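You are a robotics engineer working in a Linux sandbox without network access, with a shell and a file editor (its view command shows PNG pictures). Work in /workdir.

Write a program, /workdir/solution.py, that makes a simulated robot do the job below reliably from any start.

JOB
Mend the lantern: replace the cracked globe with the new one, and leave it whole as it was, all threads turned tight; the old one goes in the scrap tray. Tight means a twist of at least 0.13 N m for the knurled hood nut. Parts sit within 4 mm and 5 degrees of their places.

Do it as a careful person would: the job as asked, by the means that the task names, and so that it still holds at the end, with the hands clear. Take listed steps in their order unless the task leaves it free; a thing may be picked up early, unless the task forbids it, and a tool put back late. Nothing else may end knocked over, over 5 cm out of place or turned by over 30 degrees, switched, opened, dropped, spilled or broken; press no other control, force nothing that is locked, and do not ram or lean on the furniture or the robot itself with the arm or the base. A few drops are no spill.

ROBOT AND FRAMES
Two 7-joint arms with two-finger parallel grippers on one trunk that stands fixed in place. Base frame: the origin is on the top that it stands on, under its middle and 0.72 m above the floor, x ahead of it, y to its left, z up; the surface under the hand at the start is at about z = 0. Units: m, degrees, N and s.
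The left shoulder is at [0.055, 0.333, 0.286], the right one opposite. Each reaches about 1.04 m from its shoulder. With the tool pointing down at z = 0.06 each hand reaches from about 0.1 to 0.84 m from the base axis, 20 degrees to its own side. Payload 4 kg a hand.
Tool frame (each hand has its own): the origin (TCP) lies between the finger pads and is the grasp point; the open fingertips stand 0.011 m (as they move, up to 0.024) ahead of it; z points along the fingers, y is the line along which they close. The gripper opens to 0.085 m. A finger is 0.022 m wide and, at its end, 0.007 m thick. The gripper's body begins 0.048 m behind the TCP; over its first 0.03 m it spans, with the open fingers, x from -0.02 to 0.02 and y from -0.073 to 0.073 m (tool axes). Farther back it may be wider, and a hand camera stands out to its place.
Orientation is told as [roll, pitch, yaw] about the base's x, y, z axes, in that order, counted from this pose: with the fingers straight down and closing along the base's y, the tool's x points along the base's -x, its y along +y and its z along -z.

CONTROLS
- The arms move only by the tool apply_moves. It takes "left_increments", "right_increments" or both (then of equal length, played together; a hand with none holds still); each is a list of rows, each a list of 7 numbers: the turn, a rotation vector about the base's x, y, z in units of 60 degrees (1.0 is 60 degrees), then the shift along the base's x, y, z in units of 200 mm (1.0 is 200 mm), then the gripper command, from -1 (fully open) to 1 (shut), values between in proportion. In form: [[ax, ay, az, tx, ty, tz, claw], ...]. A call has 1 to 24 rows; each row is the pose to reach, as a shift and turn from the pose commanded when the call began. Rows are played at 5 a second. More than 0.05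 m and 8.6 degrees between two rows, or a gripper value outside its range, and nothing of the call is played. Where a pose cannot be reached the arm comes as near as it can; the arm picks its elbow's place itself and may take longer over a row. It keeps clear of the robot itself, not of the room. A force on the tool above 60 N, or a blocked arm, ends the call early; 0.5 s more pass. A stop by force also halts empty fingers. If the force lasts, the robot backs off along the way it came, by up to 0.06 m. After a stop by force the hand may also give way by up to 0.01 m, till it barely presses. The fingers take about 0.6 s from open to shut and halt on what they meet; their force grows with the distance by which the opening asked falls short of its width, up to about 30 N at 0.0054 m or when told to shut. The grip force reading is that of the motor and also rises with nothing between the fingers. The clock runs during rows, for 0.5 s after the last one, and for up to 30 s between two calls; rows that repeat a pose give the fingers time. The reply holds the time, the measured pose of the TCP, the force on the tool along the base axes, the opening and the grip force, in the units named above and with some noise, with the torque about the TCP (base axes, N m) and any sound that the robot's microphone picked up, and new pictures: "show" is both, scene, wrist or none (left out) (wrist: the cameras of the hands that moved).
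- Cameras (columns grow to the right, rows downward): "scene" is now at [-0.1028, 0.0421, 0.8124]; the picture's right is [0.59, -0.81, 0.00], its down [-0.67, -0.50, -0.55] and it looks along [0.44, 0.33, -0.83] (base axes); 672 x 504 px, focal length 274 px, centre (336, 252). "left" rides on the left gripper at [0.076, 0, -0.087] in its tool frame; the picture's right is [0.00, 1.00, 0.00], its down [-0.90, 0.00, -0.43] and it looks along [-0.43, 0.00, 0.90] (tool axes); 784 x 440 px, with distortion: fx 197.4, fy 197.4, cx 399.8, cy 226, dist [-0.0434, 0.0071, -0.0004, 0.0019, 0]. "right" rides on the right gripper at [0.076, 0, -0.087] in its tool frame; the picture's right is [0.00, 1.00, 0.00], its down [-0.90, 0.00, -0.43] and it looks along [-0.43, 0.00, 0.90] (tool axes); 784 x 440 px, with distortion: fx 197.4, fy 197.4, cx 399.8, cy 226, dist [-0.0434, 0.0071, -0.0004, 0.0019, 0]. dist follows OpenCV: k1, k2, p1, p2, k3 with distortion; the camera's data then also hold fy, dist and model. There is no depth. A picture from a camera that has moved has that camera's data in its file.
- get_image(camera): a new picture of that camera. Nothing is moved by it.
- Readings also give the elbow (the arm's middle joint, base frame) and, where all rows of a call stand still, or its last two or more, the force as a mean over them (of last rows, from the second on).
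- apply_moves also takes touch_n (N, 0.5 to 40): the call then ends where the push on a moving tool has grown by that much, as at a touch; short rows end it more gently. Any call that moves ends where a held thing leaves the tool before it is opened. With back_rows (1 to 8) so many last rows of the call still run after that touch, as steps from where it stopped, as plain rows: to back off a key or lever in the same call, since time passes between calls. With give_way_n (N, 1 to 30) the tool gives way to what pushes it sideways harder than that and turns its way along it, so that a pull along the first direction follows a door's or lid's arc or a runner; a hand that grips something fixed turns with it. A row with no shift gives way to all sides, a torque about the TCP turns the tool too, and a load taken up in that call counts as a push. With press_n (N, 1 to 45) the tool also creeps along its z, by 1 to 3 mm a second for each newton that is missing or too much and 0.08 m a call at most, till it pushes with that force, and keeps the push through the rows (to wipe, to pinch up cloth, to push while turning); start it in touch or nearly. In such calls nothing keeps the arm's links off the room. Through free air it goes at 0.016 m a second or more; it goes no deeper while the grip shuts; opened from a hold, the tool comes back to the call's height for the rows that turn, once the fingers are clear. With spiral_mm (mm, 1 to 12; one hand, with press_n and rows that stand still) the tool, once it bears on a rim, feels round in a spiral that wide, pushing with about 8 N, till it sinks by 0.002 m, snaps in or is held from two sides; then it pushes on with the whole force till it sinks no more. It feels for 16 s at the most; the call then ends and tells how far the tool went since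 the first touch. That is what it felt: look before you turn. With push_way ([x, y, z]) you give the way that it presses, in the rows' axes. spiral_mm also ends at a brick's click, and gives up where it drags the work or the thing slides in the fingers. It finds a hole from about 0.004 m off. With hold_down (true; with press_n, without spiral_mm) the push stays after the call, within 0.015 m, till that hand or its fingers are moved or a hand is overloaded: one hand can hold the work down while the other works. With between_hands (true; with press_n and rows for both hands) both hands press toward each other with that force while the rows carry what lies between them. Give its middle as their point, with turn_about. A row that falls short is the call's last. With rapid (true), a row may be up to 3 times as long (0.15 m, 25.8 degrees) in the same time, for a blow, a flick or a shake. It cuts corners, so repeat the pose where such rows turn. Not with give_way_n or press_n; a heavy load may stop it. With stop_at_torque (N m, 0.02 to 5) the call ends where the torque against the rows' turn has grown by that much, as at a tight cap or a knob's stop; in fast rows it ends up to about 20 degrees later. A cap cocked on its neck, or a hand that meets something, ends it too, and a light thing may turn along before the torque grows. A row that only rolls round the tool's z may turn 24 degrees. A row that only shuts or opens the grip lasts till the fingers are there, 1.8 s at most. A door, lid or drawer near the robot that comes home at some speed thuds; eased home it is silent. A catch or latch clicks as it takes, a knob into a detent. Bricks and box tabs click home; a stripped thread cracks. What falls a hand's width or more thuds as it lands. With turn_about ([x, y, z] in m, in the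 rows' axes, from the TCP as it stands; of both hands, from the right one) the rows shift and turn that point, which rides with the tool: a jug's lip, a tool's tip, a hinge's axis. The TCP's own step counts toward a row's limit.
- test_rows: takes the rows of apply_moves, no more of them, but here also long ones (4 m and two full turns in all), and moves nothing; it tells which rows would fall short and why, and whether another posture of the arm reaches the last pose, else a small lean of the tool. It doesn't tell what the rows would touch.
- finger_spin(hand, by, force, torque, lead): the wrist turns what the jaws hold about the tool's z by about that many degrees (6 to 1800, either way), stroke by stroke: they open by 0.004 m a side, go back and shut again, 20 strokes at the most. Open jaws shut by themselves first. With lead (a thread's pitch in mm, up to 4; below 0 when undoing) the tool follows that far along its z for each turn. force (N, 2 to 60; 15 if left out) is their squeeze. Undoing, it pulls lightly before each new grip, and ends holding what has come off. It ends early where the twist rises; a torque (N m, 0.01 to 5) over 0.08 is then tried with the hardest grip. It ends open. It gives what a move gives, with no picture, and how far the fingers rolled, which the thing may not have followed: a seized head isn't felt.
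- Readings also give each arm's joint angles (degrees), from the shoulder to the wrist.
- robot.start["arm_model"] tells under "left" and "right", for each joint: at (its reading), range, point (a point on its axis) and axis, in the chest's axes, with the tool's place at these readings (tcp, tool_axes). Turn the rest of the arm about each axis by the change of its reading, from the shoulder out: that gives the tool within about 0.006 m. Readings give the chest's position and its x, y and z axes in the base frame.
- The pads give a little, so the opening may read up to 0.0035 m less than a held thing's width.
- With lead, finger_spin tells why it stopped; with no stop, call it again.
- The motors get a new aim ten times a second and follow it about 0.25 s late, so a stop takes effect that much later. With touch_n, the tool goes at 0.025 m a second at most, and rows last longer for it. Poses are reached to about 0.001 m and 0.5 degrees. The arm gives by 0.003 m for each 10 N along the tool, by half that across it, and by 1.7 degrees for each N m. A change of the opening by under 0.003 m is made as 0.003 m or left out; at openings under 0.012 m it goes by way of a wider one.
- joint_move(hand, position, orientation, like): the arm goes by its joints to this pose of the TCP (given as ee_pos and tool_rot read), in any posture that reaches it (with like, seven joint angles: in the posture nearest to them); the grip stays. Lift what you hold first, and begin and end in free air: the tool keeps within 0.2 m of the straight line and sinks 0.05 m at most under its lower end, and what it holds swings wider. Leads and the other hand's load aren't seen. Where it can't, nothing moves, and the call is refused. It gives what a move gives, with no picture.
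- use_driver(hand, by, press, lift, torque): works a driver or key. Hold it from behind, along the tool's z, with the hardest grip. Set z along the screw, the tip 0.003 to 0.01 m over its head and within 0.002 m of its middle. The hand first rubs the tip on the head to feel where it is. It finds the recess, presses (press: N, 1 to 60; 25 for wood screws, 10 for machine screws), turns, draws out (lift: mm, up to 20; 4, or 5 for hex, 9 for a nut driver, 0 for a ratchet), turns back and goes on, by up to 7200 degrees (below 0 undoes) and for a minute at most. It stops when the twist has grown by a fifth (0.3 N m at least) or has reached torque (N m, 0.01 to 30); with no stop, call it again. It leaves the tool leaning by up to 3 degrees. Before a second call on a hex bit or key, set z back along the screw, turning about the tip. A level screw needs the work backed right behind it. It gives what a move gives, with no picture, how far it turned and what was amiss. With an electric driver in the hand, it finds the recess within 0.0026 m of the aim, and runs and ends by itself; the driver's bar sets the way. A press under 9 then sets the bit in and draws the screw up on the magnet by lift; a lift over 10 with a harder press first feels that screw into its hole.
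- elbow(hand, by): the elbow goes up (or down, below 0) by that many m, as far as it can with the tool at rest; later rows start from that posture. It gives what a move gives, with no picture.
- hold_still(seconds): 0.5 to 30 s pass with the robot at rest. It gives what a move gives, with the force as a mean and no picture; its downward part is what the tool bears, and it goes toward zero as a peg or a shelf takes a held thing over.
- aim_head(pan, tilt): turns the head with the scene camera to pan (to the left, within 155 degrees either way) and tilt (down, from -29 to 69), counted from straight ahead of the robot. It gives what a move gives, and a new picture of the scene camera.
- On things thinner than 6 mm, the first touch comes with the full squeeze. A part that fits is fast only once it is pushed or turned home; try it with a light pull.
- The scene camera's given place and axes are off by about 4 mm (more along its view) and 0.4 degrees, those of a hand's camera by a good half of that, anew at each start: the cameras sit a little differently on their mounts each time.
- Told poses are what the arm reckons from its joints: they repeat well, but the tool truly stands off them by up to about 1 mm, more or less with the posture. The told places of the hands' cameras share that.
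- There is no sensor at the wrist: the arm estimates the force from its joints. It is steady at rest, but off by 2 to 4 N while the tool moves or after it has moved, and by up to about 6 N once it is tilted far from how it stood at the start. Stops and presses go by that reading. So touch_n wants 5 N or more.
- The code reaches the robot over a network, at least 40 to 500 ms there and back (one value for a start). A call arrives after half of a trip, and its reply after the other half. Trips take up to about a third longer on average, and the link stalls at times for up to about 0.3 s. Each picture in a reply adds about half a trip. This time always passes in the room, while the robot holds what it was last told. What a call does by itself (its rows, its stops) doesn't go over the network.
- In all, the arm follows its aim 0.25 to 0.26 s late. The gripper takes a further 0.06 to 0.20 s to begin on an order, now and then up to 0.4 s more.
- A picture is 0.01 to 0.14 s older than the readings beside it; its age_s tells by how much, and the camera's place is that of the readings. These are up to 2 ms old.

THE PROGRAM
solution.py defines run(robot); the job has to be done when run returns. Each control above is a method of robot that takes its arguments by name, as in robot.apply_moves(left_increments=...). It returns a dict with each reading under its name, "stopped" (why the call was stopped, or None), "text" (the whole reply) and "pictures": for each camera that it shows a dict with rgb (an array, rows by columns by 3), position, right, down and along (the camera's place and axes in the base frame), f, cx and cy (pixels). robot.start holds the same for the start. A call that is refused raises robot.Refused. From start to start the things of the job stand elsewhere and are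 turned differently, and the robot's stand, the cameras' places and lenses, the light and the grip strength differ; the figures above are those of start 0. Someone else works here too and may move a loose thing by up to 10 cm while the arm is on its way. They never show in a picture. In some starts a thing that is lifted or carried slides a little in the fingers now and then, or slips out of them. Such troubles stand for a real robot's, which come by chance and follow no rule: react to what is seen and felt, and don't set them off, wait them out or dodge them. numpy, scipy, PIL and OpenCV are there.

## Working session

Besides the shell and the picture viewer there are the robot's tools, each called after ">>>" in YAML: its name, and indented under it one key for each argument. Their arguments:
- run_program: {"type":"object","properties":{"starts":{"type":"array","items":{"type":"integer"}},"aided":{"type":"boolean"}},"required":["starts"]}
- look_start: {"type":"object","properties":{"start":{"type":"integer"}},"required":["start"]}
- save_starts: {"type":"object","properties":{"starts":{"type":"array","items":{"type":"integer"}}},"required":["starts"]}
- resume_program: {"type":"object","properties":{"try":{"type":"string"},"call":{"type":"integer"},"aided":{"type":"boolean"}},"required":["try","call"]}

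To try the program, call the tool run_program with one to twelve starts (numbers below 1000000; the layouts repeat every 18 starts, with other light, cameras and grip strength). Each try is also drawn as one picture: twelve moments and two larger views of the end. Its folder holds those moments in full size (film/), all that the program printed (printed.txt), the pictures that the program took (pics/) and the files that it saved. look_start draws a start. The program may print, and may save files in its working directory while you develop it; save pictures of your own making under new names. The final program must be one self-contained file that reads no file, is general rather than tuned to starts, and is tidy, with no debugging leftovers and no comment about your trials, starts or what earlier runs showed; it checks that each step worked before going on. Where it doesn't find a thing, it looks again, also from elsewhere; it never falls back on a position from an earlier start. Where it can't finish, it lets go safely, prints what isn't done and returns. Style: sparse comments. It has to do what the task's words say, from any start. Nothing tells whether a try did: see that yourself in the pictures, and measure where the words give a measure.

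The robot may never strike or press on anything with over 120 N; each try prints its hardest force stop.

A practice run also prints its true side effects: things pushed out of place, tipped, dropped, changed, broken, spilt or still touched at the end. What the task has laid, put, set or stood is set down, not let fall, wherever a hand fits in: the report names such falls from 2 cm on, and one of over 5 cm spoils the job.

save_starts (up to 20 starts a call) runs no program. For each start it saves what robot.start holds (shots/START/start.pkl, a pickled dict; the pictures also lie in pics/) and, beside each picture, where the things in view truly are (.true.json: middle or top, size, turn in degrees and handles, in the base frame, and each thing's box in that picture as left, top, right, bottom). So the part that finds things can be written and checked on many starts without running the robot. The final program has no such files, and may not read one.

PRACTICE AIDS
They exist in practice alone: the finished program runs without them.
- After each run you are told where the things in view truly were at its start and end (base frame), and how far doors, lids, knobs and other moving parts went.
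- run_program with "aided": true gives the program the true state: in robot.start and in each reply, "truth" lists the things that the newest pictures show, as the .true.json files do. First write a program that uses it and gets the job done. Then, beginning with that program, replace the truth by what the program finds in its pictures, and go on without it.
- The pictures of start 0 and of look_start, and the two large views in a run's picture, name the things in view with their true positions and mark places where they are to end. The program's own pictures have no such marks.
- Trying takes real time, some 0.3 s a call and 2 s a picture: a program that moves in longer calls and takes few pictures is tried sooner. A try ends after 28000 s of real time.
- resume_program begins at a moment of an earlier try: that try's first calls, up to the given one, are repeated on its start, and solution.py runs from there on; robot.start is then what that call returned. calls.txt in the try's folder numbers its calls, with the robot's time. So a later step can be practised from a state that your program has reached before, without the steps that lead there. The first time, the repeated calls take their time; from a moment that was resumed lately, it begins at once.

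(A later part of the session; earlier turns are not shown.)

```bash
cd /workdir && sed -n 520,1020p solution.py
```

```text
        start, begin = self.p, self.R
        turn = turn_between(begin, begin if R is None else R)
        count = int(np.ceil(max(np.linalg.norm(p - start) / step, np.linalg.norm(turn) / 7, 1)))
        shares = np.arange(1, count + 1) / count
        return self.follow([(start + s * (p - start), turned(s * turn) @ begin) for s in shares], **options)

    def jump(self, p, R):
        """Goes to a pose in the elbow-up posture from any posture."""
        joints = self.solve(p, R)
        if joints is None:
            raise Trouble(f'the {self.side} arm cannot reach a pose')
        angles = Rotation.from_matrix(R @ FINGERS_DOWN).as_euler('xyz', degrees=True).tolist()
        self.link.call('joint_move', hand=self.side, position=p.tolist(), orientation=angles, like=joints.tolist())

    def rise(self, by, step=0.02, **options):
        """Goes straight up, or down if `by` is below zero."""
        count = int(np.ceil(abs(by) / step))
        for first in range(0, count, 24):
            shifts = np.arange(1, min(24, count - first) + 1) * by / count
            stopped = self.rows([(np.zeros(3), shift * UP) for shift in shifts], **options)
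            if stopped:
                return stopped
        return None

    def roll(self, by, lift=0.0, **options):
        count = int(np.ceil(abs(by) / 11.5))
        return self.rows([(s * by * UP, s * lift * UP) for s in np.arange(1, count + 1) / count], **options)

    def settle(self, p, R, within=0.0004):
        """Lines up exactly. Friction swallows small steps, so each correction comes in afresh from one side."""
        outward = unit(at_height(p, 0) - self.base)
        back = 0.003 * (np.cross(UP, outward) + outward) + 0.006 * UP
        for _ in range(4):
            askew = np.linalg.norm(turn_between(self.R, R))
            if dist(p, self.p) < within and abs(p[2] - self.p[2]) < 0.0015 and askew < 0.6:
                return
            self.follow([(p + s * back, R if askew > 0.35 else self.R) for s in (1, 1, 0.6, 0.25, 0, 0)])

    def grip(self, width):
        self.claw = 1 - 2 * width / FULL_OPEN
        return self.rows([(np.zeros(3), np.zeros(3))])

    def spin(self, by, **options):
        reply = self.link.call('finger_spin', hand=self.side, by=by, force=25, lead=float(np.sign(by)), **options)
        self.claw = 1 - 2 * self.width / FULL_OPEN
        return abs(reply['fingers rolled']), reply['stopped'] or ''

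    def look(self):
        view = View(self.link.call('get_image', camera=self.side)['pictures'][self.side], self.mount)
        mask_gripper(view, self.p, self.R, self.width)
        return view


def find_lantern(views):
    """Likely places of the lantern, from its round yellow hood, best first."""
    step, (radius, height, _) = 0.005, HOOD.rings[0]
    points = plane([0.1, 0, HOOD.seat + height], 0.9, step)
    r = np.linalg.norm(plane(np.zeros(3), 0.1, step), axis=-1)
    disc, border = (mask / mask.sum() for mask in (r < radius - 0.008, (r > radius + 0.012) & (r < 0.1)))
    score = sum(fftconvolve(is_yellow(view.colours(points)), disc - border, 'same').clip(0) ** 2 for view in views)
    return [at_height(points[peak], 0) for peak in peaks(score, 15, 0.25)[:3]]


def find_tray(views, near, within):
    """The middle of the red tray, from the view that shows its rim best."""
    step, best = 0.003, (0.025, None)
    points = plane(at_height(near, 0.027), within + 0.11, step)
    for view in views:
        red = cv2.morphologyEx(is_red(view.colours(points)).astype(np.uint8), cv2.MORPH_CLOSE, np.ones((5, 5)))
        for contour in cv2.findContours(red, cv2.RETR_EXTERNAL, cv2.CHAIN_APPROX_SIMPLE)[0]:
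            middle, sides, _ = cv2.minAreaRect(contour)
            middle = points[0, 0] + np.r_[middle, 0] * step
            miss = np.abs(np.sort(sides) * step - [0.14, 0.15]).sum() + 0.01 * dist(middle, view.eye) / view.eye[2]
            if miss < best[0] and cv2.contourArea(contour) > 0.7 * sides[0] * sides[1]:
                best = miss, at_height(middle, TRAY_FLOOR)
    return best[1]


def agreement(views, part, sighting, slack=STANDING):
    """The support of the two views that show the sighting best."""
    supports = sorted(fit_part([view], part, sighting.foot, sighting.axis, slack, (1.5,)).support for view in views)
    return np.mean(supports[-2:])


def find_on_bench(views, part, near, within, step=0.002, taken=()):
    """Where the part stands, away from the places that are `taken`."""
    best = (0.5, None)
    for sighting in search_part(views, part, near, within, step):
        support = agreement(views, part, sighting)
        if support > best[0] and all(dist(sighting.foot, foot) > 0.03 for foot in taken):
            best = support, at_height(sighting.foot, near[2])
    return best[1]


def find_on_lantern(views, part, centre):
    """Where the part stands on the lantern: in its place or caught higher up."""
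    best, telltale = (0.4, None), replace(part, rings=(part.rings[part.telltale],))
    for z in np.arange(part.seat, ROD_TOP + 0.003, 0.006):
        for sighting in search_part(views, part, at_height(centre, z), 0.014, slack=LOOSE)[:2]:
            support = agreement(views, part, sighting)
            if support > best[0] and tilt_of(sighting.axis) < 5 and agreement(views, telltale, sighting, PINNED) > 0.4:
                best = support, sighting.foot
    return at_height(best[1], part.seat) if best[1] is not None and best[1][2] < part.seat + 0.003 else best[1]


def bare_bench(view):
    """The pixels that show the bench's blue paint and not the robot's bluish mast."""
    blue = is_bench(view.image) & (view.hidden == 0)
    green = ndimage.uniform_filter(view.image[..., 1], 3) / (ndimage.uniform_filter(view.image[..., 0], 3) + 1)
    if blue.any():
        blue &= green > 0.91 * np.median(green[blue])
    return ndimage.binary_erosion(ndimage.binary_closing(blue, iterations=2), iterations=2).astype(np.uint8)


def large_patches(mask, least):
    labels, _ = ndimage.label(mask)
    return mask & (np.bincount(labels.ravel())[labels] >= least)


class Bench:
    """What is free on the bench and what stands in the way."""
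    STEP, TALLEST = 0.01, 0.28
    MAST = ((-0.005, 0.055), (-0.06, 0.045), (-0.1, 0.045), (-0.14, 0.05), (-0.13, 0.08))

    def __init__(self, arms):
        self.posts = {f'mast {k}': (np.array([x, 0, 0.2 * k]), radius, 0.2) for k, (x, radius) in enumerate(self.MAST)}
        self.posts.update({arm.side: (arm.base, 0.05, 0.33) for arm in arms})
        self.clutter = self.ground = self.room = self.inland = None

    def stand(self, name, foot, radius, height):
        self.posts[name] = (foot, radius, height)

    def survey(self, views, centre):
        """Carves out all the space through which some picture shows bare bench."""
        self.ground = plane(at_height(centre, 0), 0.7, self.STEP)
        bare = [bare_bench(view) for view in views]

        def seen_through(points):
            return sum((view.sample(view.project(points), mask, cv2.INTER_NEAREST) for view, mask in zip(views, bare)
                        if view.eye[2] > points[0, 0, 2] + 0.05), np.zeros(points.shape[:2]))

        free = ndimage.binary_opening(seen_through(self.ground) >= 2)
        labels, _ = ndimage.label(free)
        sizes = np.bincount(labels[free])
        if not len(sizes):
            raise Trouble('the bench was not found')
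        free = labels == np.argmax(sizes)
        hull = np.zeros(free.shape, np.uint8)
        cv2.fillConvexPoly(hull, cv2.convexHull(np.argwhere(free)[:, ::-1].astype(np.int32)), 1)
        for foot, radius, _ in self.posts.values():
            free |= (dists(self.ground, foot) < radius + 0.025) & (hull > 0)
        covered = large_patches(ndimage.binary_opening((hull > 0) & ~free, iterations=2), 60)
        solid, voxels = covered, []
        for z in np.arange(0.005, self.TALLEST, self.STEP):
            solid = solid & (seen_through(self.ground + z * UP) == 0)
            if z < 0.03:
                covered = solid
            voxels.append(self.ground[solid] + z * UP)
        self.room = ndimage.distance_transform_edt((hull > 0) & ~covered) * self.STEP
        self.inland = ndimage.distance_transform_edt(hull) * self.STEP
        self.clutter = cKDTree(np.vstack(voxels + [-UP[None]]))

    def gaps(self, spheres, ignore=()):
        """The gap between each sphere, given as x, y, z and radius, and anything known."""
        centres = spheres[..., :3]
        gaps = np.inf if self.clutter is None else self.clutter.query(centres, distance_upper_bound=0.1)[0] - 0.005
        for name, (foot, radius, height) in self.posts.items():
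            if name not in ignore:
                beside = dists(centres, foot) - radius
                above = np.abs(centres[..., 2] - foot[2] - height / 2) - height / 2
                gaps = np.minimum(gaps, np.hypot(beside.clip(0), above.clip(0)))
        return gaps - spheres[..., 3]

    def arm_gap(self, arm, joints, solids, ignore=()):
        """The least gap of the forearm and of `solids`, given in tool axes, to anything known or the upper arm."""
        p, R, points, _ = arm.forward(joints)
        hand = np.c_[p + solids[:, :3] @ R.T, solids[:, 3]]
        forearm = np.c_[np.linspace(points[3], p - 0.31 * R[:, 2], 8), np.full(8, 0.048)]
        upper_arm = np.linspace(points[1], points[3], 12)
        to_upper_arm = np.linalg.norm(hand[:, :3] - upper_arm[:, None], axis=-1) - hand[:, 3] - 0.06
        return min(self.gaps(np.vstack([hand, forearm]), ignore).min(), to_upper_arm.min())

    def lift_needed(self, spheres):
        """How far up the spheres must be so that they and all the space above them are free."""
        lifts = np.arange(0, 0.34, 0.01)
        raised = spheres + lifts[:, None, None] * [0, 0, 1, 0]
        blocked = (self.gaps(raised).min(1) < 0.015) | ((raised[..., 2] - raised[..., 3]).min(1) < 0.015)
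        return lifts[blocked].max(initial=-0.01) + 0.01

    def from_edge(self, place):
        column, row = np.round((place - self.ground[0, 0])[:2] / self.STEP).astype(int).clip(0, len(self.ground) - 1)
        return self.inland[row, column]

    def free_places(self, part, near):
        """Places where the part could stand, best first: roomy ones near `near`."""
        room = self.room - part.radius
        for name, (foot, radius, height) in self.posts.items():
            if name != part.name:
                room = np.minimum(room, dists(self.ground, foot) - radius - part.radius - 0.02 * (height > 0.05))
        merit = np.minimum(room, 0.045) + 0.2 * np.minimum(self.inland, 0.2) - 0.12 * dists(self.ground, near)
        fits = room[::2, ::2] > 0.015
        return self.ground[::2, ::2][fits][np.argsort(-merit[::2, ::2][fits])]


def hand_spheres(width):
    y = width / 2
    pairs = [(0, y + 0.004, 0.008, 0.012), (0, y + 0.008, -0.015, 0.015), (0, y + 0.015, -0.04, 0.02),
             (0, 0.05, -0.07, 0.025), (0.058, 0.025, -0.17, 0.026)]
    singles = [(0, 0, -0.09, 0.04), (*CAMERA_IN_TOOL, 0.02)]
    wrist = [(0, 0, z, 0.047) for z in np.arange(-0.13, -0.33, -0.04)]
    return np.array(pairs + [(x, -y, z, r) for x, y, z, r in pairs] + singles + wrist)


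def strain(joints):
    """0 for an easy posture, more toward the joints' ends, infinite beyond what is safe."""
    if joints is None:
        return np.inf
    _, shoulder, _, elbow, twist, wrist, roll = np.abs(joints)
    near_end = np.array([(shoulder - 80) / 30, (elbow - 134) / 9, (35 - elbow) / 20, (twist - 70) / 70,
                         (28 - wrist) / 20, (wrist - 103) / 11, (roll - 120) / 48]).clip(0)
    return np.inf if near_end.max() > 1 else float(np.sum(near_end ** 2) + roll / 600)


def is_sound(way):
    """Whether the joints can follow this way without a leap, and at ease between its ends."""
    if any(joints is None for joints in way):
        return False
    return max(map(strain, way[2:-2])) < np.inf and np.abs(np.diff(way, axis=0)).max() < 90


@dataclass
class Stance:
    """How the hand takes a part: the grip, and the yaw about the part's axis."""
    grip: Grip
    yaw: float
    cost: float = 0.0
    roll: float = 0.0   # of the wrist's last joint

    @property
    def R(self):
        return attitude(self.yaw, self.grip.lean)

    def grip_point(self, foot):
        return foot + self.grip.height * UP + self.R @ self.grip.offset

    def cost_with(self, roll):
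        return self.cost + abs(self.roll - roll) / 150


def stances(arm, bench, part, foot, grips, ignore, habit):
    """All the ways in which the arm can handle the part at this place; `habit` is preferred."""
    solids = hand_spheres(part.opening)
    for grip in grips:
        for turn in range(0, 360, 10 if grip.lean else 30):
            stance = Stance(grip, (habit.yaw if habit else bearing(foot - arm.base)) + turn)
            postures = [arm.solve(stance.grip_point(foot) + lift * UP, stance.R) for lift in (0, 0.06, 0.16)]
            cost = max(map(strain, postures))
            if cost < np.inf:
                gap = min(bench.arm_gap(arm, joints, solids, ignore) for joints in postures)
                if gap > 0.004:
                    cost += 3 * max(0, 1 - gap / 0.04) ** 2 + (grip.lean < 0)
                    cost += 3 * bool(habit and (turn or grip != habit.grip))
                    yield replace(stance, cost=cost, roll=postures[0][6])


LANTERN = {'tank': (0.07, 0.09), 'burner': (0.03, 0.165), 'rod': (0.005, ROD_TOP)}
NUDGES = ((0, 0), (1, 0), (-1, 0), (0, 1), (0, -1), (2, 0), (-2, 0), (1.2, 1.2), (-1.2, -1.2), (1.2, -1.2), (-1.2, 1.2))
VIEWPOINTS = ((0, 0, 0, 10), (-30, 0.1, 60, 15), (0, 0.14, 0, 25), (30, 0.1, -60, 15),
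              (0, 0, -110, 10), (0, 0, 110, 10))
OVER_ROD = ROD_TOP + 0.022
TOUCH = 5.5
SQUEEZE = 0.009
NARROW = 0.002
STROKE = 240
PITCH = 0.001
NUT_GRIP = NUT.grips[0]


class Dropped(Trouble):
    """The part is no longer in the hand."""


@dataclass
class Hold:
    """A part in the hand, with its foot and axis in tool axes."""
    part: Part
    grip: Grip
    foot: np.ndarray
    axis: np.ndarray

    def spheres(self):
        part = self.part
        rims = [circle(self.foot, self.axis, part.radius, height, 16) for height in (0, part.rings[0][1])]
        return np.c_[np.vstack(rims), np.full(32, 0.004)]


class Job:
    def __init__(self, robot):
        self.link = Link(robot)
        self.arms = [Arm(self.link, side) for side in ('left', 'right')]
        self.bench = Bench(self.arms)
        self.arm = self.tray = self.hold = None
        self.centre = self.lost_at = np.zeros(3)
        self.where, self.habits = {}, {}
        self.turns = self.allowance = 0.0

    # What stands where

    def note(self, part, foot):
        self.where[part] = foot
        self.bench.stand(part.name, foot, part.radius, part.height)

    def forget(self, part):
        self.where.pop(part, None)
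        self.bench.posts.pop(part.name, None)

    def on_lantern(self, part):
        return part in self.where and float(self.where[part][2]) > 0.05

    def lantern_names(self):
        return (*LANTERN, *(part.name for part in self.where if self.on_lantern(part)))

    def note_lantern(self, centre):
        shift, self.centre = at_height(centre - self.centre, 0), at_height(centre, 0)
        for name, size in LANTERN.items():
            self.bench.stand(name, self.centre, *size)
        for part in filter(self.on_lantern, self.where):
            self.note(part, self.where[part] + shift)

    def note_tray(self, middle):
        self.tray = middle
        self.bench.stand('tray', at_height(middle, 0), 0.1, 0.03)

    def upright(self, p, turn=0.0, lean=0.0):
        """Tool axes at p with the wrist rolled by `turn` from the middle of its range."""
        return attitude(bearing(p - self.arm.base) + 180 + turn, lean)

    # Moving about

    def check_hold(self, stopped=None):
        if self.hold and self.arm.width < self.hold.part.width - 0.006:
            raise Dropped(f'the {self.hold.part.name} slipped out of the hand')
        if stopped:
            raise Trouble(f'the arm was stopped: {stopped}')

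    def held_foot(self):
        return self.arm.p + self.arm.R @ self.hold.foot

    def solids(self, opening=None):
        """Spheres, in tool axes, that cover the hand and what it holds."""
        hand = hand_spheres(opening or self.arm.width)
        return np.vstack([hand, self.hold.spheres()]) if self.hold else hand

    def is_clear(self, way, opening=None, margin=0.012):
        solids = self.solids(opening)
        return all(self.bench.arm_gap(self.arm, joints, solids) > margin for joints in way)

    def route(self, begin, end, opening=None, margin=0.012):
        """The joints' way across between two poses at the least height that is clear, or None."""
        for floor in (0, 0.12, 0.18, 0.24, 0.28, 0.32, 0.36, 0.41, 0.47)[3 * bool(self.hold):]:
            way = self.arm.joint_way(*((at_height(p, max(p[2], floor)), R) for p, R in (begin, end)))
            if way is not None and self.is_clear(way, opening, margin):
                return way
        return None

    def track(self, begin, end, bow):
        """Level poses that take the held part across, straight or bowed round the arm's base; it is turned
        only away from the lantern."""
        arm, foot, s = self.arm, self.hold.foot, np.linspace(0, 1, 81)
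        a, b = (p + R @ foot for p, R in (begin, end))
        swing = wrap(bearing(b - arm.base) - bearing(a - arm.base))
        radii = np.linspace(dist(a, arm.base), dist(b, arm.base), 81)
        arc = arm.base + radii[:, None] * heading(bearing(a - arm.base) + s * swing)
        feet = arc if bow else np.linspace(a, b, 81)
        feet[:, 2] = min(a[2], b[2])
        shares = np.cumsum(np.r_[0, 1e-3 + (dists(feet[1:], self.centre) > 0.13)])
        roll = (arm.solve(*begin)[6] - arm.solve(*end)[6]) * arm.handedness
        rest = turn_between(turned((swing + roll) * UP) @ begin[1], end[1])
        turns = [turned(share * rest) @ turned((t * swing + share * roll) * UP) @ begin[1]
                 for t, share in zip(s, shares / shares[-1])]
        poses = [(place - R @ foot, R) for place, R in zip(feet, turns)]
        along = row_counts(poses, 0.015, 10)
        return [poses[k] for k in np.unique(np.r_[0, np.searchsorted(along, np.arange(along[-1])), 80])]

    def low_way(self, begin, end):
        """The way that carries the held part lowest and farthest from the bench's edge, since a part that falls
        far is easily lost. Gives a measure of that risk and the joint angles."""
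        arm, hold, solids, best = self.arm, self.hold, self.solids(), (np.inf, None)
        if arm.joint_way(begin, end) is None:
            return best
        for bow in (False, True):
            level = self.track(begin, end, bow)
            feet = np.array([p + R @ hold.foot for p, R in level])
            lifts = np.array([self.bench.lift_needed(np.c_[p + solids[:, :3] @ R.T, solids[:, 3]]) for p, R in level])
            over_rod = dists(feet, self.centre) < hold.part.radius + 0.025
            lifts = ndimage.grey_closing(np.where(over_rod, np.maximum(lifts, OVER_ROD - feet[0, 2]), lifts), 5)
            poses = [begin]
            for k, (p, R) in enumerate(level):
                poses += [(p + lift * UP, R) for lift in (lifts[max(k - 1, 0):k + 1].max(), lifts[k:k + 2].max())]
            poses.append(end)
            feet = np.array([p + R @ hold.foot for p, R in poses])
            edge = np.array([self.bench.from_edge(foot) for foot in feet])
            fall = ((feet[:, 2] - 0.04) / 0.12).clip(0, 1)
            loss = 0.08 + 25 * (0.11 - edge).clip(0) + fall * (1 + 5 * (0.22 - edge).clip(0))
            risk = np.trapezoid(loss, row_counts(poses, 0.042, 7.3))
            if risk < best[0]:
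                way = [arm.solve(*pose) for pose in poses]
                if is_sound(way) and self.is_clear(way[1:-1], margin=0.008):
                    best = risk, np.array(way)
        return best

    def unwind(self):
        """Brings the upper arm's roll back to its middle, with the empty hand high up."""
        arm = self.arm
        if not self.hold and abs(arm.joints[2]) > 65:
            p = at_height(arm.p, max(arm.p[2], 0.36))
            if strain(arm.solve(p, arm.R)) < np.inf:
                self.check_hold(arm.line(p))
                arm.jump(p, self.upright(p))

    def hub(self):
        return self.centre + 0.34 * UP, self.upright(self.centre)

    def travel(self, p, R, opening=None):
        """Goes to a pose; where no way is clear, by way of the lantern, and then with less room to spare."""
        arm = self.arm
        self.unwind()
        way = self.route(arm.pose, (p, R), opening)
        if way is None and not self.hold and min(dist(arm.p, self.centre), dist(p, self.centre)) > 0.05:
            self.travel(*self.hub())
            way = self.route(arm.pose, (p, R), opening)
        if way is None:
            way = self.route(arm.pose, (p, R), opening, NARROW)
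        if way is None:
            raise Trouble('there is no clear way for the arm')
        climb = arm.forward(way[0])[0][2] - arm.p[2]
        if climb > 0.002:
            self.check_hold(arm.rise(climb))
        if opening and abs(opening - arm.width) > 0.002:
            arm.grip(opening)
        self.check_hold(arm.take_way(way))
        if arm.p[2] - p[2] > 0.003:
            self.check_hold(arm.line(p, R))

    def lifted_pose(self):
        """Where the hand is once the held part is off the rod, or at carrying height."""
        foot, (p, R) = self.held_foot(), self.arm.pose
        return p + max((OVER_ROD if foot[2] > 0.07 else self.carry_height(foot)) - foot[2], 0) * UP, R

    def carry_height(self, place):
        return 0.054 if dist(place, self.tray) < 0.1 else self.hold.part.carry

    def lift(self):
        arm, (p, _) = self.arm, self.lifted_pose()
        for most, step in ((0.02, 0.005), (ROD_TOP, 0.012)):
            if p[2] - arm.p[2] > 0.003:
                self.check_hold(arm.rise(min(most, p[2] - arm.p[2]), step=step))

    def carry(self, p, R):
        """Lifts the held part and takes it to a pose."""
        _, way = self.low_way(self.lifted_pose(), (p, R))
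        self.lift()
        if way is None:
            self.travel(p, R)
        else:
            self.check_hold(self.arm.take_way(way, step=0.042))

    def feel_down(self, depth, beyond):
        """Sinks until the hand meets something, `beyond` past the depth expected at most. An early touch
        counts only if it comes twice. Gives how far short of that depth it ended, or None without a touch."""
        arm, goal, last = self.arm, self.arm.p[2] - depth, np.inf
        while True:
            stopped = arm.rise(goal - beyond - arm.p[2], step=0.004 if depth > 0.03 else 0.002, touch_n=TOUCH)
            self.check_hold()
            if not stopped:
                return None
            short = arm.p[2] - goal
            if short < 0.0015 or short > last - 0.001:
                return short
            last = short
            arm.rise(0.004)

    # Finding things

    def head_views(self, pans):
        return [View(self.link.call('aim_head', pan=float(pan), tilt=62.0)['pictures']['scene']) for pan in pans]

    def views_round(self, centre, height=0.42):
        """Pictures from above `centre` and from either side of it, one after another."""
        base = self.arm.base
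        azimuth, reach = bearing(centre - base), np.clip(dist(centre, base), 0.3, 0.6)
        for swing, out, turn, lean in VIEWPOINTS:
            p = base + (reach + out) * heading(azimuth + swing) + height * UP
            R = self.upright(p, turn, lean)
            if strain(self.arm.solve(p, R)) < np.inf and self.route(self.arm.pose, (p, R)) is not None:
                self.travel(p, R)
                yield self.arm.look()

    def take_posts(self, near):
        """The nearer arm comes over the lantern and the other one keeps out of the way."""
        self.arm, idle = sorted(self.arms, key=lambda arm: dist(arm.base, near))
```

```bash
cd /workdir && sed -n 1020,1543p solution.py
```

```text
        self.arm, idle = sorted(self.arms, key=lambda arm: dist(arm.base, near))
        idle.jump(idle.base + [0.27, 0, 0.48], attitude(180))
        self.bench.stand('idle hand', idle.p, 0.08, 0.4)
        self.bench.stand('idle arm', idle.base, 0.07, 0.8)
        self.arm.jump(near + 0.42 * UP, self.upright(near))
        self.arm.grip(FULL_OPEN)

    def find_lantern(self):
        views = [View(picture) for picture in self.link.robot.start['pictures'].values()]
        for pans in ((0,), (-70, 70), (-140, 140)):
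            views += self.head_views(pans)
            for near in find_lantern(views):
                if min(dist(arm.base, near) for arm in self.arms) > 0.75:
                    continue
                self.take_posts(near)
                found = search_part([self.arm.look()], HOOD, near + HOOD.seat * UP, 0.14, 0.002, LOOSE)
                if found and found[0].support > 0.4:
                    return at_height(found[0].foot, 0), views
        raise Trouble('the lantern was not found')

    def calibrate(self, near):
        arm, views = self.arm, []
        for height, turn, lean in ((0.33, -90, 20), (0.27, -90, 0), (0.27, 0, 0), (0.27, 90, 0)):
            arm.swing(near + height * UP, self.upright(near, turn, lean))
            views.append(arm.look())
        mount, hood = calibrate(views, near + HOOD.seat * UP)
        if hood.support < 0.55:
            return None, views
        arm.mount = mount
        return hood.foot, views

    def survey(self):
        for _ in range(3):
            near, far_views = self.find_lantern()
            centre, views = self.calibrate(near)
            if centre is not None:
                break
        else:
            raise Trouble('the lantern could not be measured')
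        self.note_lantern(centre)
        for part in (NUT, HOOD, BAFFLE, GUARD, OLD_GLOBE):
            self.note(part, at_height(centre, part.seat))
        far_views += self.head_views([bearing(self.centre) + pan for pan in (-50, 50)])
        self.arm.rise(0.15)
        views += self.views_round(self.centre)
        tray = find_tray(views + far_views, self.centre, 0.6)
        if tray is None:
            raise Trouble('the scrap tray was not found')
        self.note_tray(tray)
        globe = find_on_bench(views[1:], NEW_GLOBE, self.centre, 0.5)
        if globe is None:
            self.hunt(NEW_GLOBE, self.centre)
        else:
            self.note(NEW_GLOBE, globe)
        self.bench.survey(views + far_views, self.centre)

    def sight(self, part, near, within, view=None):
        """Where the part stands now. Less is asked of a sighting at the very place expected."""
        for seen in search_part([view or self.arm.look()], part, near, within):
            if seen.support > (0.28 if dist(seen.foot, near) < 0.005 else 0.45):
                return at_height(seen.foot, near[2])
        return None

    def follow_lantern(self, views):
        """Finds the lantern again by whatever is topmost on it."""
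        for part in (HOOD, BAFFLE, GUARD, PLATE):
            foot = find_on_bench(views, part, at_height(self.centre, part.seat), 0.15, 0.0015)
            if foot is not None:
                return self.note_lantern(foot if dist(foot, self.centre) > 0.005 else self.centre)

    def hunt(self, part, near):
        """Looks for a part from several places, on the lantern and on the bench."""
        self.forget(part)
        for middle, height in ((near, 0.34), (self.centre, 0.42)):
            views = list(self.views_round(at_height(middle, 0), height))
            if views:
                self.follow_lantern(views)
                seat_taken = part is NEW_GLOBE and self.on_lantern(OLD_GLOBE)
                foot = None if seat_taken else find_on_lantern(views, part, self.centre)
                if foot is None:
                    taken = [self.centre, *self.where.values()]
                    foot = find_on_bench(views, part, at_height(middle, 0), 0.5, 0.0015, taken)
                if foot is not None:
                    return self.note(part, foot + TRAY_FLOOR * UP * (dist(foot, self.tray) < 0.06))
        raise Trouble(f'the {part.name} was not found')

    def measure_tray(self):
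        for view in self.views_round(at_height(self.tray, 0), 0.3):
            middle = find_tray([view], self.tray, 0.2)
            if middle is not None:
                return self.note_tray(middle)

    def measure_rod(self):
        """Finds the bare rod's tip from two sides; the hand ends over it."""
        sights, top = [], self.centre + ROD_TOP * UP
        for turn in (90, 0, -90, -45, 45, 125):
            self.travel(self.centre + 0.262 * UP, self.upright(self.centre, turn), 0.06)
            sight = sight_rod(self.arm.look(), top)
            sights += [sight] if sight else []
            if len(sights) > 1:
                shift, _, _, spread = np.linalg.lstsq(*map(np.array, zip(*sights)), rcond=None)
                if spread[-1] > 0.5:
                    return self.note_lantern(self.centre + np.r_[shift, 0])
        raise Trouble("the lantern's rod was not found")

    def measure_hood(self):
        """Follows the seated hood, from just above it, by as much as it is off beyond its play on the rod."""
        hood = self.sight(HOOD, self.centre + HOOD.seat * UP, 0.02)
        if hood is None:
            raise Trouble('the hood is not where it was')
        off = at_height(hood - self.centre, 0)
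        self.note_lantern(self.centre + off * max(0, 1 - 0.0008 / max(np.linalg.norm(off), 1e-6)))

    # Taking and putting

    def stances(self, part, foot, grips):
        ignore = (part.name, 'tray') + (self.lantern_names() if foot[2] > 0.05 else ())
        return list(stances(self.arm, self.bench, part, foot, grips, ignore, self.habits.get((part, foot[2] > 0.05))))

    def remember(self, part, foot, stance):
        """With the same stances on the way back, a part ends turned as it was."""
        if part in (HOOD, BAFFLE, GUARD) and stance.grip in part.grips:
            self.habits.setdefault((part, foot[2] > 0.05), stance)

    def nut_stance(self):
        """The stance from which the nut is turned on to its thread."""
        return Stance(NUT_GRIP, bearing(self.centre - self.arm.base) + 180 + 130, roll=-130 * self.arm.handedness)

    def stance_to_take(self, part, foot, goal):
        """The best way to take a part, with an eye on where it is to go."""
        later = [] if goal is None else [self.nut_stance()] if part is NUT else self.stances(part, goal, part.grips)

        def cost(stance):
            costs = [other.cost_with(stance.roll) for other in later if other.grip == stance.grip]
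            return stance.cost + min(costs, default=9)

        for grips in (part.grips,) if self.on_lantern(part) else (part.grips, part.spare_grips):
            for stance in sorted(self.stances(part, foot, grips), key=cost):
                above = stance.grip_point(foot) + 0.1 * UP, stance.R
                if self.route(self.hub(), above, part.opening, NARROW) is not None:
                    return stance
        raise Trouble(f'the hand has no room to take the {part.name}')

    def stance_to_put(self, foot):
        posture = self.arm.solve(*self.arm.pose)
        roll = (self.arm.joints if posture is None else posture)[6]
        options = self.stances(self.hold.part, foot, [self.hold.grip])
        return min(options, key=lambda stance: stance.cost_with(roll), default=None)

    def take_hold(self, part, grip, foot):
        R = self.arm.R
        self.hold = Hold(part, grip, (foot - self.arm.p) @ R, UP @ R)
        self.forget(part)

    def look_in_hand(self):
        """Measures how the part sits in the fingers now; it may have slid down."""
        hold, (p, R), view = self.hold, self.arm.pose, self.arm.look()
        self.check_hold()
        slack = np.array([0.003, 0.003, 0.001, 1.0, 1.0, 0.15]) if hold.part is NUT else LOOSE
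        seen = None
        for slide in np.arange(4) * min(0.008, hold.part.height / 4):
            fitted = fit_part([view], hold.part, p + R @ hold.foot - slide * UP, R @ hold.axis, slack, (8, 4, 2, 1.5))
            seen = fitted if seen is None or fitted.support > seen.support + 0.05 else seen
            if seen.support > 0.6:
                break
        if seen.support > 0.45:
            hold.foot, hold.axis = (seen.foot - p) @ R, (hold.axis if hold.part is NUT else seen.axis @ R)
        return seen

    def close_in(self, part, stance, hover):
        """Comes down over the part, looking at each stage. Tells whether it has stayed where it was."""
        stages = ((0.1, 0.14, 0.012), (hover, 0.02, 0.006 + 0.006 * self.on_lantern(part)), (None, 0.02, 0.002))
        for lift, within, slack in stages[self.on_lantern(part):]:
            foot = self.where[part]
            if lift:
                self.travel(stance.grip_point(foot) + lift * UP, stance.R, part.opening)
            else:
                self.arm.settle(stance.grip_point(foot) + hover * UP, stance.R, 0.0006)
            seen = self.sight(part, foot, within)
            if seen is None:
                if within > 0.1 or self.on_lantern(part):
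                    self.hunt(part, foot)
                return False
            self.note(part, seen)
            if dist(seen, foot) > slack:
                return False
        return True

    def pick(self, part, goal):
        arm = self.arm
        for _ in range(8):
            stance = self.stance_to_take(part, self.where[part], goal)
            hover = 0.04 if stance.grip.lean else 0.03
            if not self.close_in(part, stance, hover):
                continue
            foot = self.where[part]
            arm.settle(stance.grip_point(foot) + hover * UP, stance.R, 0.001)
            short = self.feel_down(arm.p[2] - stance.grip_point(foot)[2], 0)
            if short is None or short < 0.0015:
                arm.grip(part.width - SQUEEZE)
                if abs(arm.width - part.width) < 0.004:
                    self.remember(part, foot, stance)
                    return self.take_hold(part, stance.grip, foot)
                arm.grip(part.opening)
            arm.rise(hover + 0.02)
        raise Trouble(f'the {part.name} could not be picked up')

    def pose_for(self, foot, stance):
        """The tool's pose that has the held part upright, with its foot there."""
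        hold, R = self.hold, stance.R
        askew = np.cross(R @ hold.axis, UP)
        if np.linalg.norm(askew) > np.radians(2.0):
            R = turned(unit(askew) * tilt_of(R @ hold.axis)) @ R
        return foot + hold.part.bore * UP - R @ (hold.foot + hold.part.bore * hold.axis), R

    def let_go(self, foot):
        part, self.hold = self.hold.part, None
        self.arm.grip(part.opening)
        self.note(part, foot)
        self.arm.rise(0.04, step=0.01)

    def pose_over(self, foot, stance):
        return self.pose_for(at_height(foot, self.carry_height(foot)), stance)

    def set_down(self, foot):
        """Stands the held part on the bench or in the tray."""
        stance = self.stance_to_put(foot)
        if stance is None:
            return False
        self.carry(*self.pose_over(foot, stance))
        self.look_in_hand()
        self.check_hold(self.arm.line(*self.pose_over(foot, stance)))
        short = self.feel_down(self.held_foot()[2] - foot[2], 0.012)
        if short is not None and short < 0.012:
            self.remember(self.hold.part, foot, stance)
            self.let_go(foot)
            return True
        self.arm.rise(0.03)
        return False

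    def parking_place(self):
        """A free place that the held part gets to with ease and at little risk, out of the globes' ways."""
        part, base, begin, options = self.hold.part, self.arm.base, self.lifted_pose(), []
        ends = [self.tray] + ([self.where[NEW_GLOBE]] if NEW_GLOBE in self.where else [])
        lanes = np.vstack([np.linspace(self.centre, end, 12) for end in ends])
        for foot in self.bench.free_places(part, self.held_foot()):
            if 0.24 < dist(foot, base) < 0.72 and all(dist(foot, other) > 0.06 for _, other in options):
                cost, stance = np.inf, self.stance_to_put(foot)
                if stance and (stance.grip in part.grips or self.stances(part, foot, part.grips)):
                    end = self.pose_over(foot, stance)
                    risk, way = self.low_way(begin, end)
                    cost = 2 * stance.cost + (60 if way is None and self.route(begin, end) is not None else risk)
                in_lane = max(0, 0.06 + part.radius - min(dist(foot, spot) for spot in lanes))
                by_lantern = max(0, 0.15 + part.radius - dist(foot, self.centre))
                by_mast = max(0, 0.2 - np.linalg.norm(np.linspace(base, foot, 12), axis=1).min())
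                options.append((cost + 500 * in_lane * part.height + 40 * by_lantern + 50 * by_mast, foot))
                if len(options) > 24 or (len(options) > 11 and min(cost for cost, _ in options) < 10):
                    break
        cost, foot = min(options, key=lambda option: option[0], default=(np.inf, None))
        if cost == np.inf:
            raise Trouble(f'there is no free place for the {part.name}')
        return foot

    def park(self):
        for _ in range(3):
            foot = self.parking_place()
            if self.set_down(foot):
                return
            self.bench.stand(f'something at {foot}', foot, 0.04, 0.08)
        raise Trouble(f'the {self.hold.part.name} could not be set down')

    def line_up(self, stance, nudge):
        """Brings the held part just above where it enters its place on the lantern. Gives the way left."""
        part = self.hold.part
        aside = part.play * (nudge[0] * heading(stance.yaw) + nudge[1] * heading(stance.yaw + 90))
        above = part.entry + 0.004
        self.arm.settle(*self.pose_for(self.centre + aside + (part.seat + above) * UP, stance), within=0.4 * part.play)
        self.check_hold()
        return (self.arm.p + self.arm.R @ self.hold.foot)[2] - part.seat

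    def bring_over(self, stance):
        """Takes the held part over the rod and down to where it enters its place."""
        arm, part = self.arm, self.hold.part
        if dist(self.held_foot(), self.centre) > 0.04:
            self.carry(*self.pose_for(self.centre + OVER_ROD * UP, stance))
        else:
            self.lift()
        self.look_in_hand()
        p, R = self.pose_for(self.centre + (ROD_TOP + 0.015) * UP, stance)
        self.check_hold(arm.line(p, R))
        drop = ROD_TOP + 0.015 - (part.seat + part.entry + 0.01)
        if drop > 0.003 and arm.line(p - drop * UP, R, step=0.005, touch_n=8):
            self.check_hold()

    def off_seat(self, part):
        """How far to the side of its place the part stands, or None if it is not seen there."""
        seat = at_height(self.centre, part.seat)
        rim = (*part.rings[0][:2], 0) if part is BAFFLE else part.rings[0]
        seen = fit_part([self.arm.look()], replace(part, rings=(rim, part.rings[1])), seat)
        return at_height(seen.foot - seat, 0) if seen.support > 0.3 else None

    def sits_well(self, part):
        off = self.off_seat(part)
        return off is not None and np.linalg.norm(off) < 0.003

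    def true_up(self):
        """Shifts the held part, which stands loosely in its place, to the very middle. Needs a view from above."""
        for _ in range(3):
            off = self.off_seat(self.hold.part)
            if off is None or not 0.001 < np.linalg.norm(off) < 0.005:
                return
            self.check_hold(self.arm.line(self.arm.p - off + 0.005 * UP, step=0.002))
            self.feel_down(0.005, 0.004)

    def seat(self):
        """Lowers the held part into its place on the lantern."""
        part = self.hold.part
        stance = self.stance_to_put(at_height(self.centre, part.seat))
        if stance is None:
            return False
        self.bring_over(stance)
        for nudge in NUDGES:
            short = self.feel_down(self.line_up(stance, nudge), 0.006)
            if short is not None and short < 0.0025:
                if part in (NEW_GLOBE, GUARD) and stance.grip.lean > 0:
                    self.true_up()
                self.let_go(at_height(self.centre, part.seat))
                return True
            self.arm.line(self.pose_for(self.centre + (part.seat + part.entry + 0.004) * UP, stance)[0], step=0.008)
            self.look_in_hand()
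            if short is None:
                break
        return False

    # The nut

    def over_nut(self, lift, turn):
        """Centres the open fingers on the nut, which stands `lift` above its seat."""
        arm, p = self.arm, self.centre + (NUT.seat + NUT_GRIP.height + lift) * UP
        R = self.upright(p, turn)
        if dist(arm.p, p) < 0.005 and arm.p[2] < 0.26:
            arm.grip(NUT.opening)
            arm.rise(0.025)
            arm.swing(p + 0.025 * UP, R)
        else:
            self.travel(p + 0.025 * UP, R, NUT.opening)
        self.measure_hood()
        arm.settle(at_height(self.centre, p[2] + 0.012), R)
        arm.rise(p[2] - arm.p[2], step=0.004)

    def pinch_nut(self):
        self.arm.grip(NUT.width - SQUEEZE)
        if abs(self.arm.width - NUT.width) > 0.004:
            raise Dropped('the hood nut is not between the fingers')

    def nut_comes_away(self):
        """Pulls lightly; the hand rises only if the nut is off its thread."""
        arm, height = self.arm, self.arm.p[2]
        arm.rise(0.003, step=0.001)
        if arm.p[2] - height > 0.0013:
            return True
        arm.rise(-0.003, step=0.001)
        return False

    def unscrew(self):
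        arm, turns = self.arm, 0.0
        self.over_nut(self.where[NUT][2] - NUT.seat + 0.0005, -STROKE / 2)
        while turns < 12:
            self.pinch_nut()
            self.check_hold(arm.roll(STROKE, lift=PITCH * STROKE / 360))
            turns += STROKE / 360
            if self.nut_comes_away():
                self.turns = max(self.turns, turns)
                return self.take_hold(NUT, NUT_GRIP, arm.p - NUT_GRIP.height * UP)
            arm.grip(0.035)
            self.check_hold(arm.roll(-STROKE))
        raise Trouble('the hood nut did not come off')

    def start_thread(self):
        """Sets the held nut on the rod and turns it on until a light pull shows that it holds."""
        arm, stance = self.arm, self.nut_stance()
        self.bring_over(stance)
        for nudge in NUDGES:
            short = self.feel_down(self.line_up(stance, nudge) - 0.006, 0.005)
            if short is None:
                return False
            if short < 0.0013 + self.allowance:
                self.check_hold(arm.roll(-264, press_n=5))
                arm.rise(0.0015)
                if not self.nut_comes_away():
                    self.hold = None
                    self.note(NUT, self.centre + NUT.seat * UP)
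                    return True
                arm.rise(0.006)
                arm.roll(264)
            else:
                arm.rise(0.004)
            self.look_in_hand()
        self.allowance += 0.002
        return False

    def tighten(self):
        """Runs the nut down; it is tight when the twist rises and a second try moves it no further."""
        arm, turns = self.arm, 264 / 360
        self.over_nut(0.0058, STROKE / 2)
        while turns + STROKE / 360 < min(self.turns, 7) - 1.5:
            self.pinch_nut()
            stopped = arm.roll(-STROKE, lift=-PITCH * STROKE / 360, stop_at_torque=0.3)
            arm.grip(0.035)
            if stopped:
                break
            arm.roll(STROKE)
            turns += STROKE / 360
        was_tight = False
        self.over_nut(max(0.006 - turns * PITCH, 0) + 0.0005, 75)
        for _ in range(20):
            rolled, why = arm.spin(150, torque=0.2)
            turns += rolled / 360
            tight = 'rose to the torque' in why
            if tight and was_tight and rolled < 30:
                return turns > 4
            was_tight = tight
            arm.roll(wrap(bearing(self.upright(self.centre)[:, 1]) - bearing(arm.R[:, 1])) + 75)
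        return False

    # The steps

    def take_up(self, part, goal=None):
        if part is NUT and dist(self.where[NUT], self.centre) < 0.004:
            self.unscrew()
        else:
            self.pick(part, goal)
        if goal is not None and self.hold.grip not in part.grips:
            self.park()
            self.pick(part, goal)

    def put_aside(self, part):
        self.take_up(part)
        self.park()
        return True

    def scrap(self, part):
        self.measure_tray()
        self.take_up(part, self.tray)
        if not self.set_down(self.tray):
            return False
        self.measure_tray()
        if self.sight(part, self.where[part], 0.01) is None:
            self.hunt(part, self.tray)
        return dist(self.where[part], self.tray) < 0.035

    def put_on(self, part):
        if part is NUT:
            self.travel(self.centre + 0.265 * UP, self.upright(self.centre), NUT.opening)
            self.measure_hood()
        elif not self.on_lantern(part):
            self.measure_rod()
        self.take_up(part, at_height(self.centre, part.seat))
        if part is NUT:
            return self.start_thread() and self.tighten()
        return self.seat() and self.sits_well(part)

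    def empty_hand(self):
        if self.hold:
            self.check_hold()
            self.park()

    def back_away(self, part):
        """Notes the loss of a part that slipped out and lifts the hand clear of it."""
        self.lost_at, self.hold = self.held_foot() if self.hold else self.centre, None
        self.forget(part)
        self.arm.grip(part.opening)
        self.arm.rise(max(0.02, 0.3 - self.arm.p[2]), step=0.015)
        self.arm.grip(0.06)

    def step(self, action, part):
        """Tries a step until it has worked; a part that slips out is found and taken up again."""
        setbacks = []
        while len(setbacks) < 10 and sum(not isinstance(setback, Dropped) for setback in setbacks) < 4:
            try:
                self.empty_hand()
                if part not in self.where:
                    self.hunt(part, self.lost_at)
                elif setbacks:
                    self.follow_lantern(list(self.views_round(self.centre)))
                if action(part):
                    return
                setbacks.append(Trouble(f'the {part.name} did not go into its place'))
            except Dropped as setback:
                setbacks.append(setback)
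                self.back_away(part)
            except Trouble as setback:
                setbacks.append(setback)
        raise setbacks[-1]

    def withdraw(self):
        """Sets down what is still held and takes the hand clear."""
        arm = self.arm
        try:
            self.empty_hand()
        except Trouble:
            if self.hold and arm.width > self.hold.part.width - 0.006:
                arm.rise(-self.held_foot()[2] - 0.01, step=0.004, touch_n=TOUCH)
                arm.grip(self.hold.part.opening)
        arm.rise(max(0.02, 0.36 - arm.p[2]))


def run(robot):
    job = Job(robot)
    steps = [(job.put_aside, part, f'take off the {part.name}') for part in (NUT, HOOD, BAFFLE, GUARD)]
    steps += [(job.scrap, OLD_GLOBE, 'put the cracked globe in the scrap tray')]
    steps += [(job.put_on, part, f'put on the {part.name}') for part in (NEW_GLOBE, GUARD, BAFFLE, HOOD)]
    steps += [(job.put_on, NUT, 'screw the hood nut tight')]
    try:
        job.survey()
        while steps:
            job.step(*steps[0][:2])
            steps.pop(0)
        print('The lantern is mended.')
    except Trouble as trouble:
        print(f'Stopped, because {trouble}. Not done: {", ".join(words for _, _, words in steps)}.')
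    if job.arm:
        with suppress(Trouble):
            job.withdraw()
```

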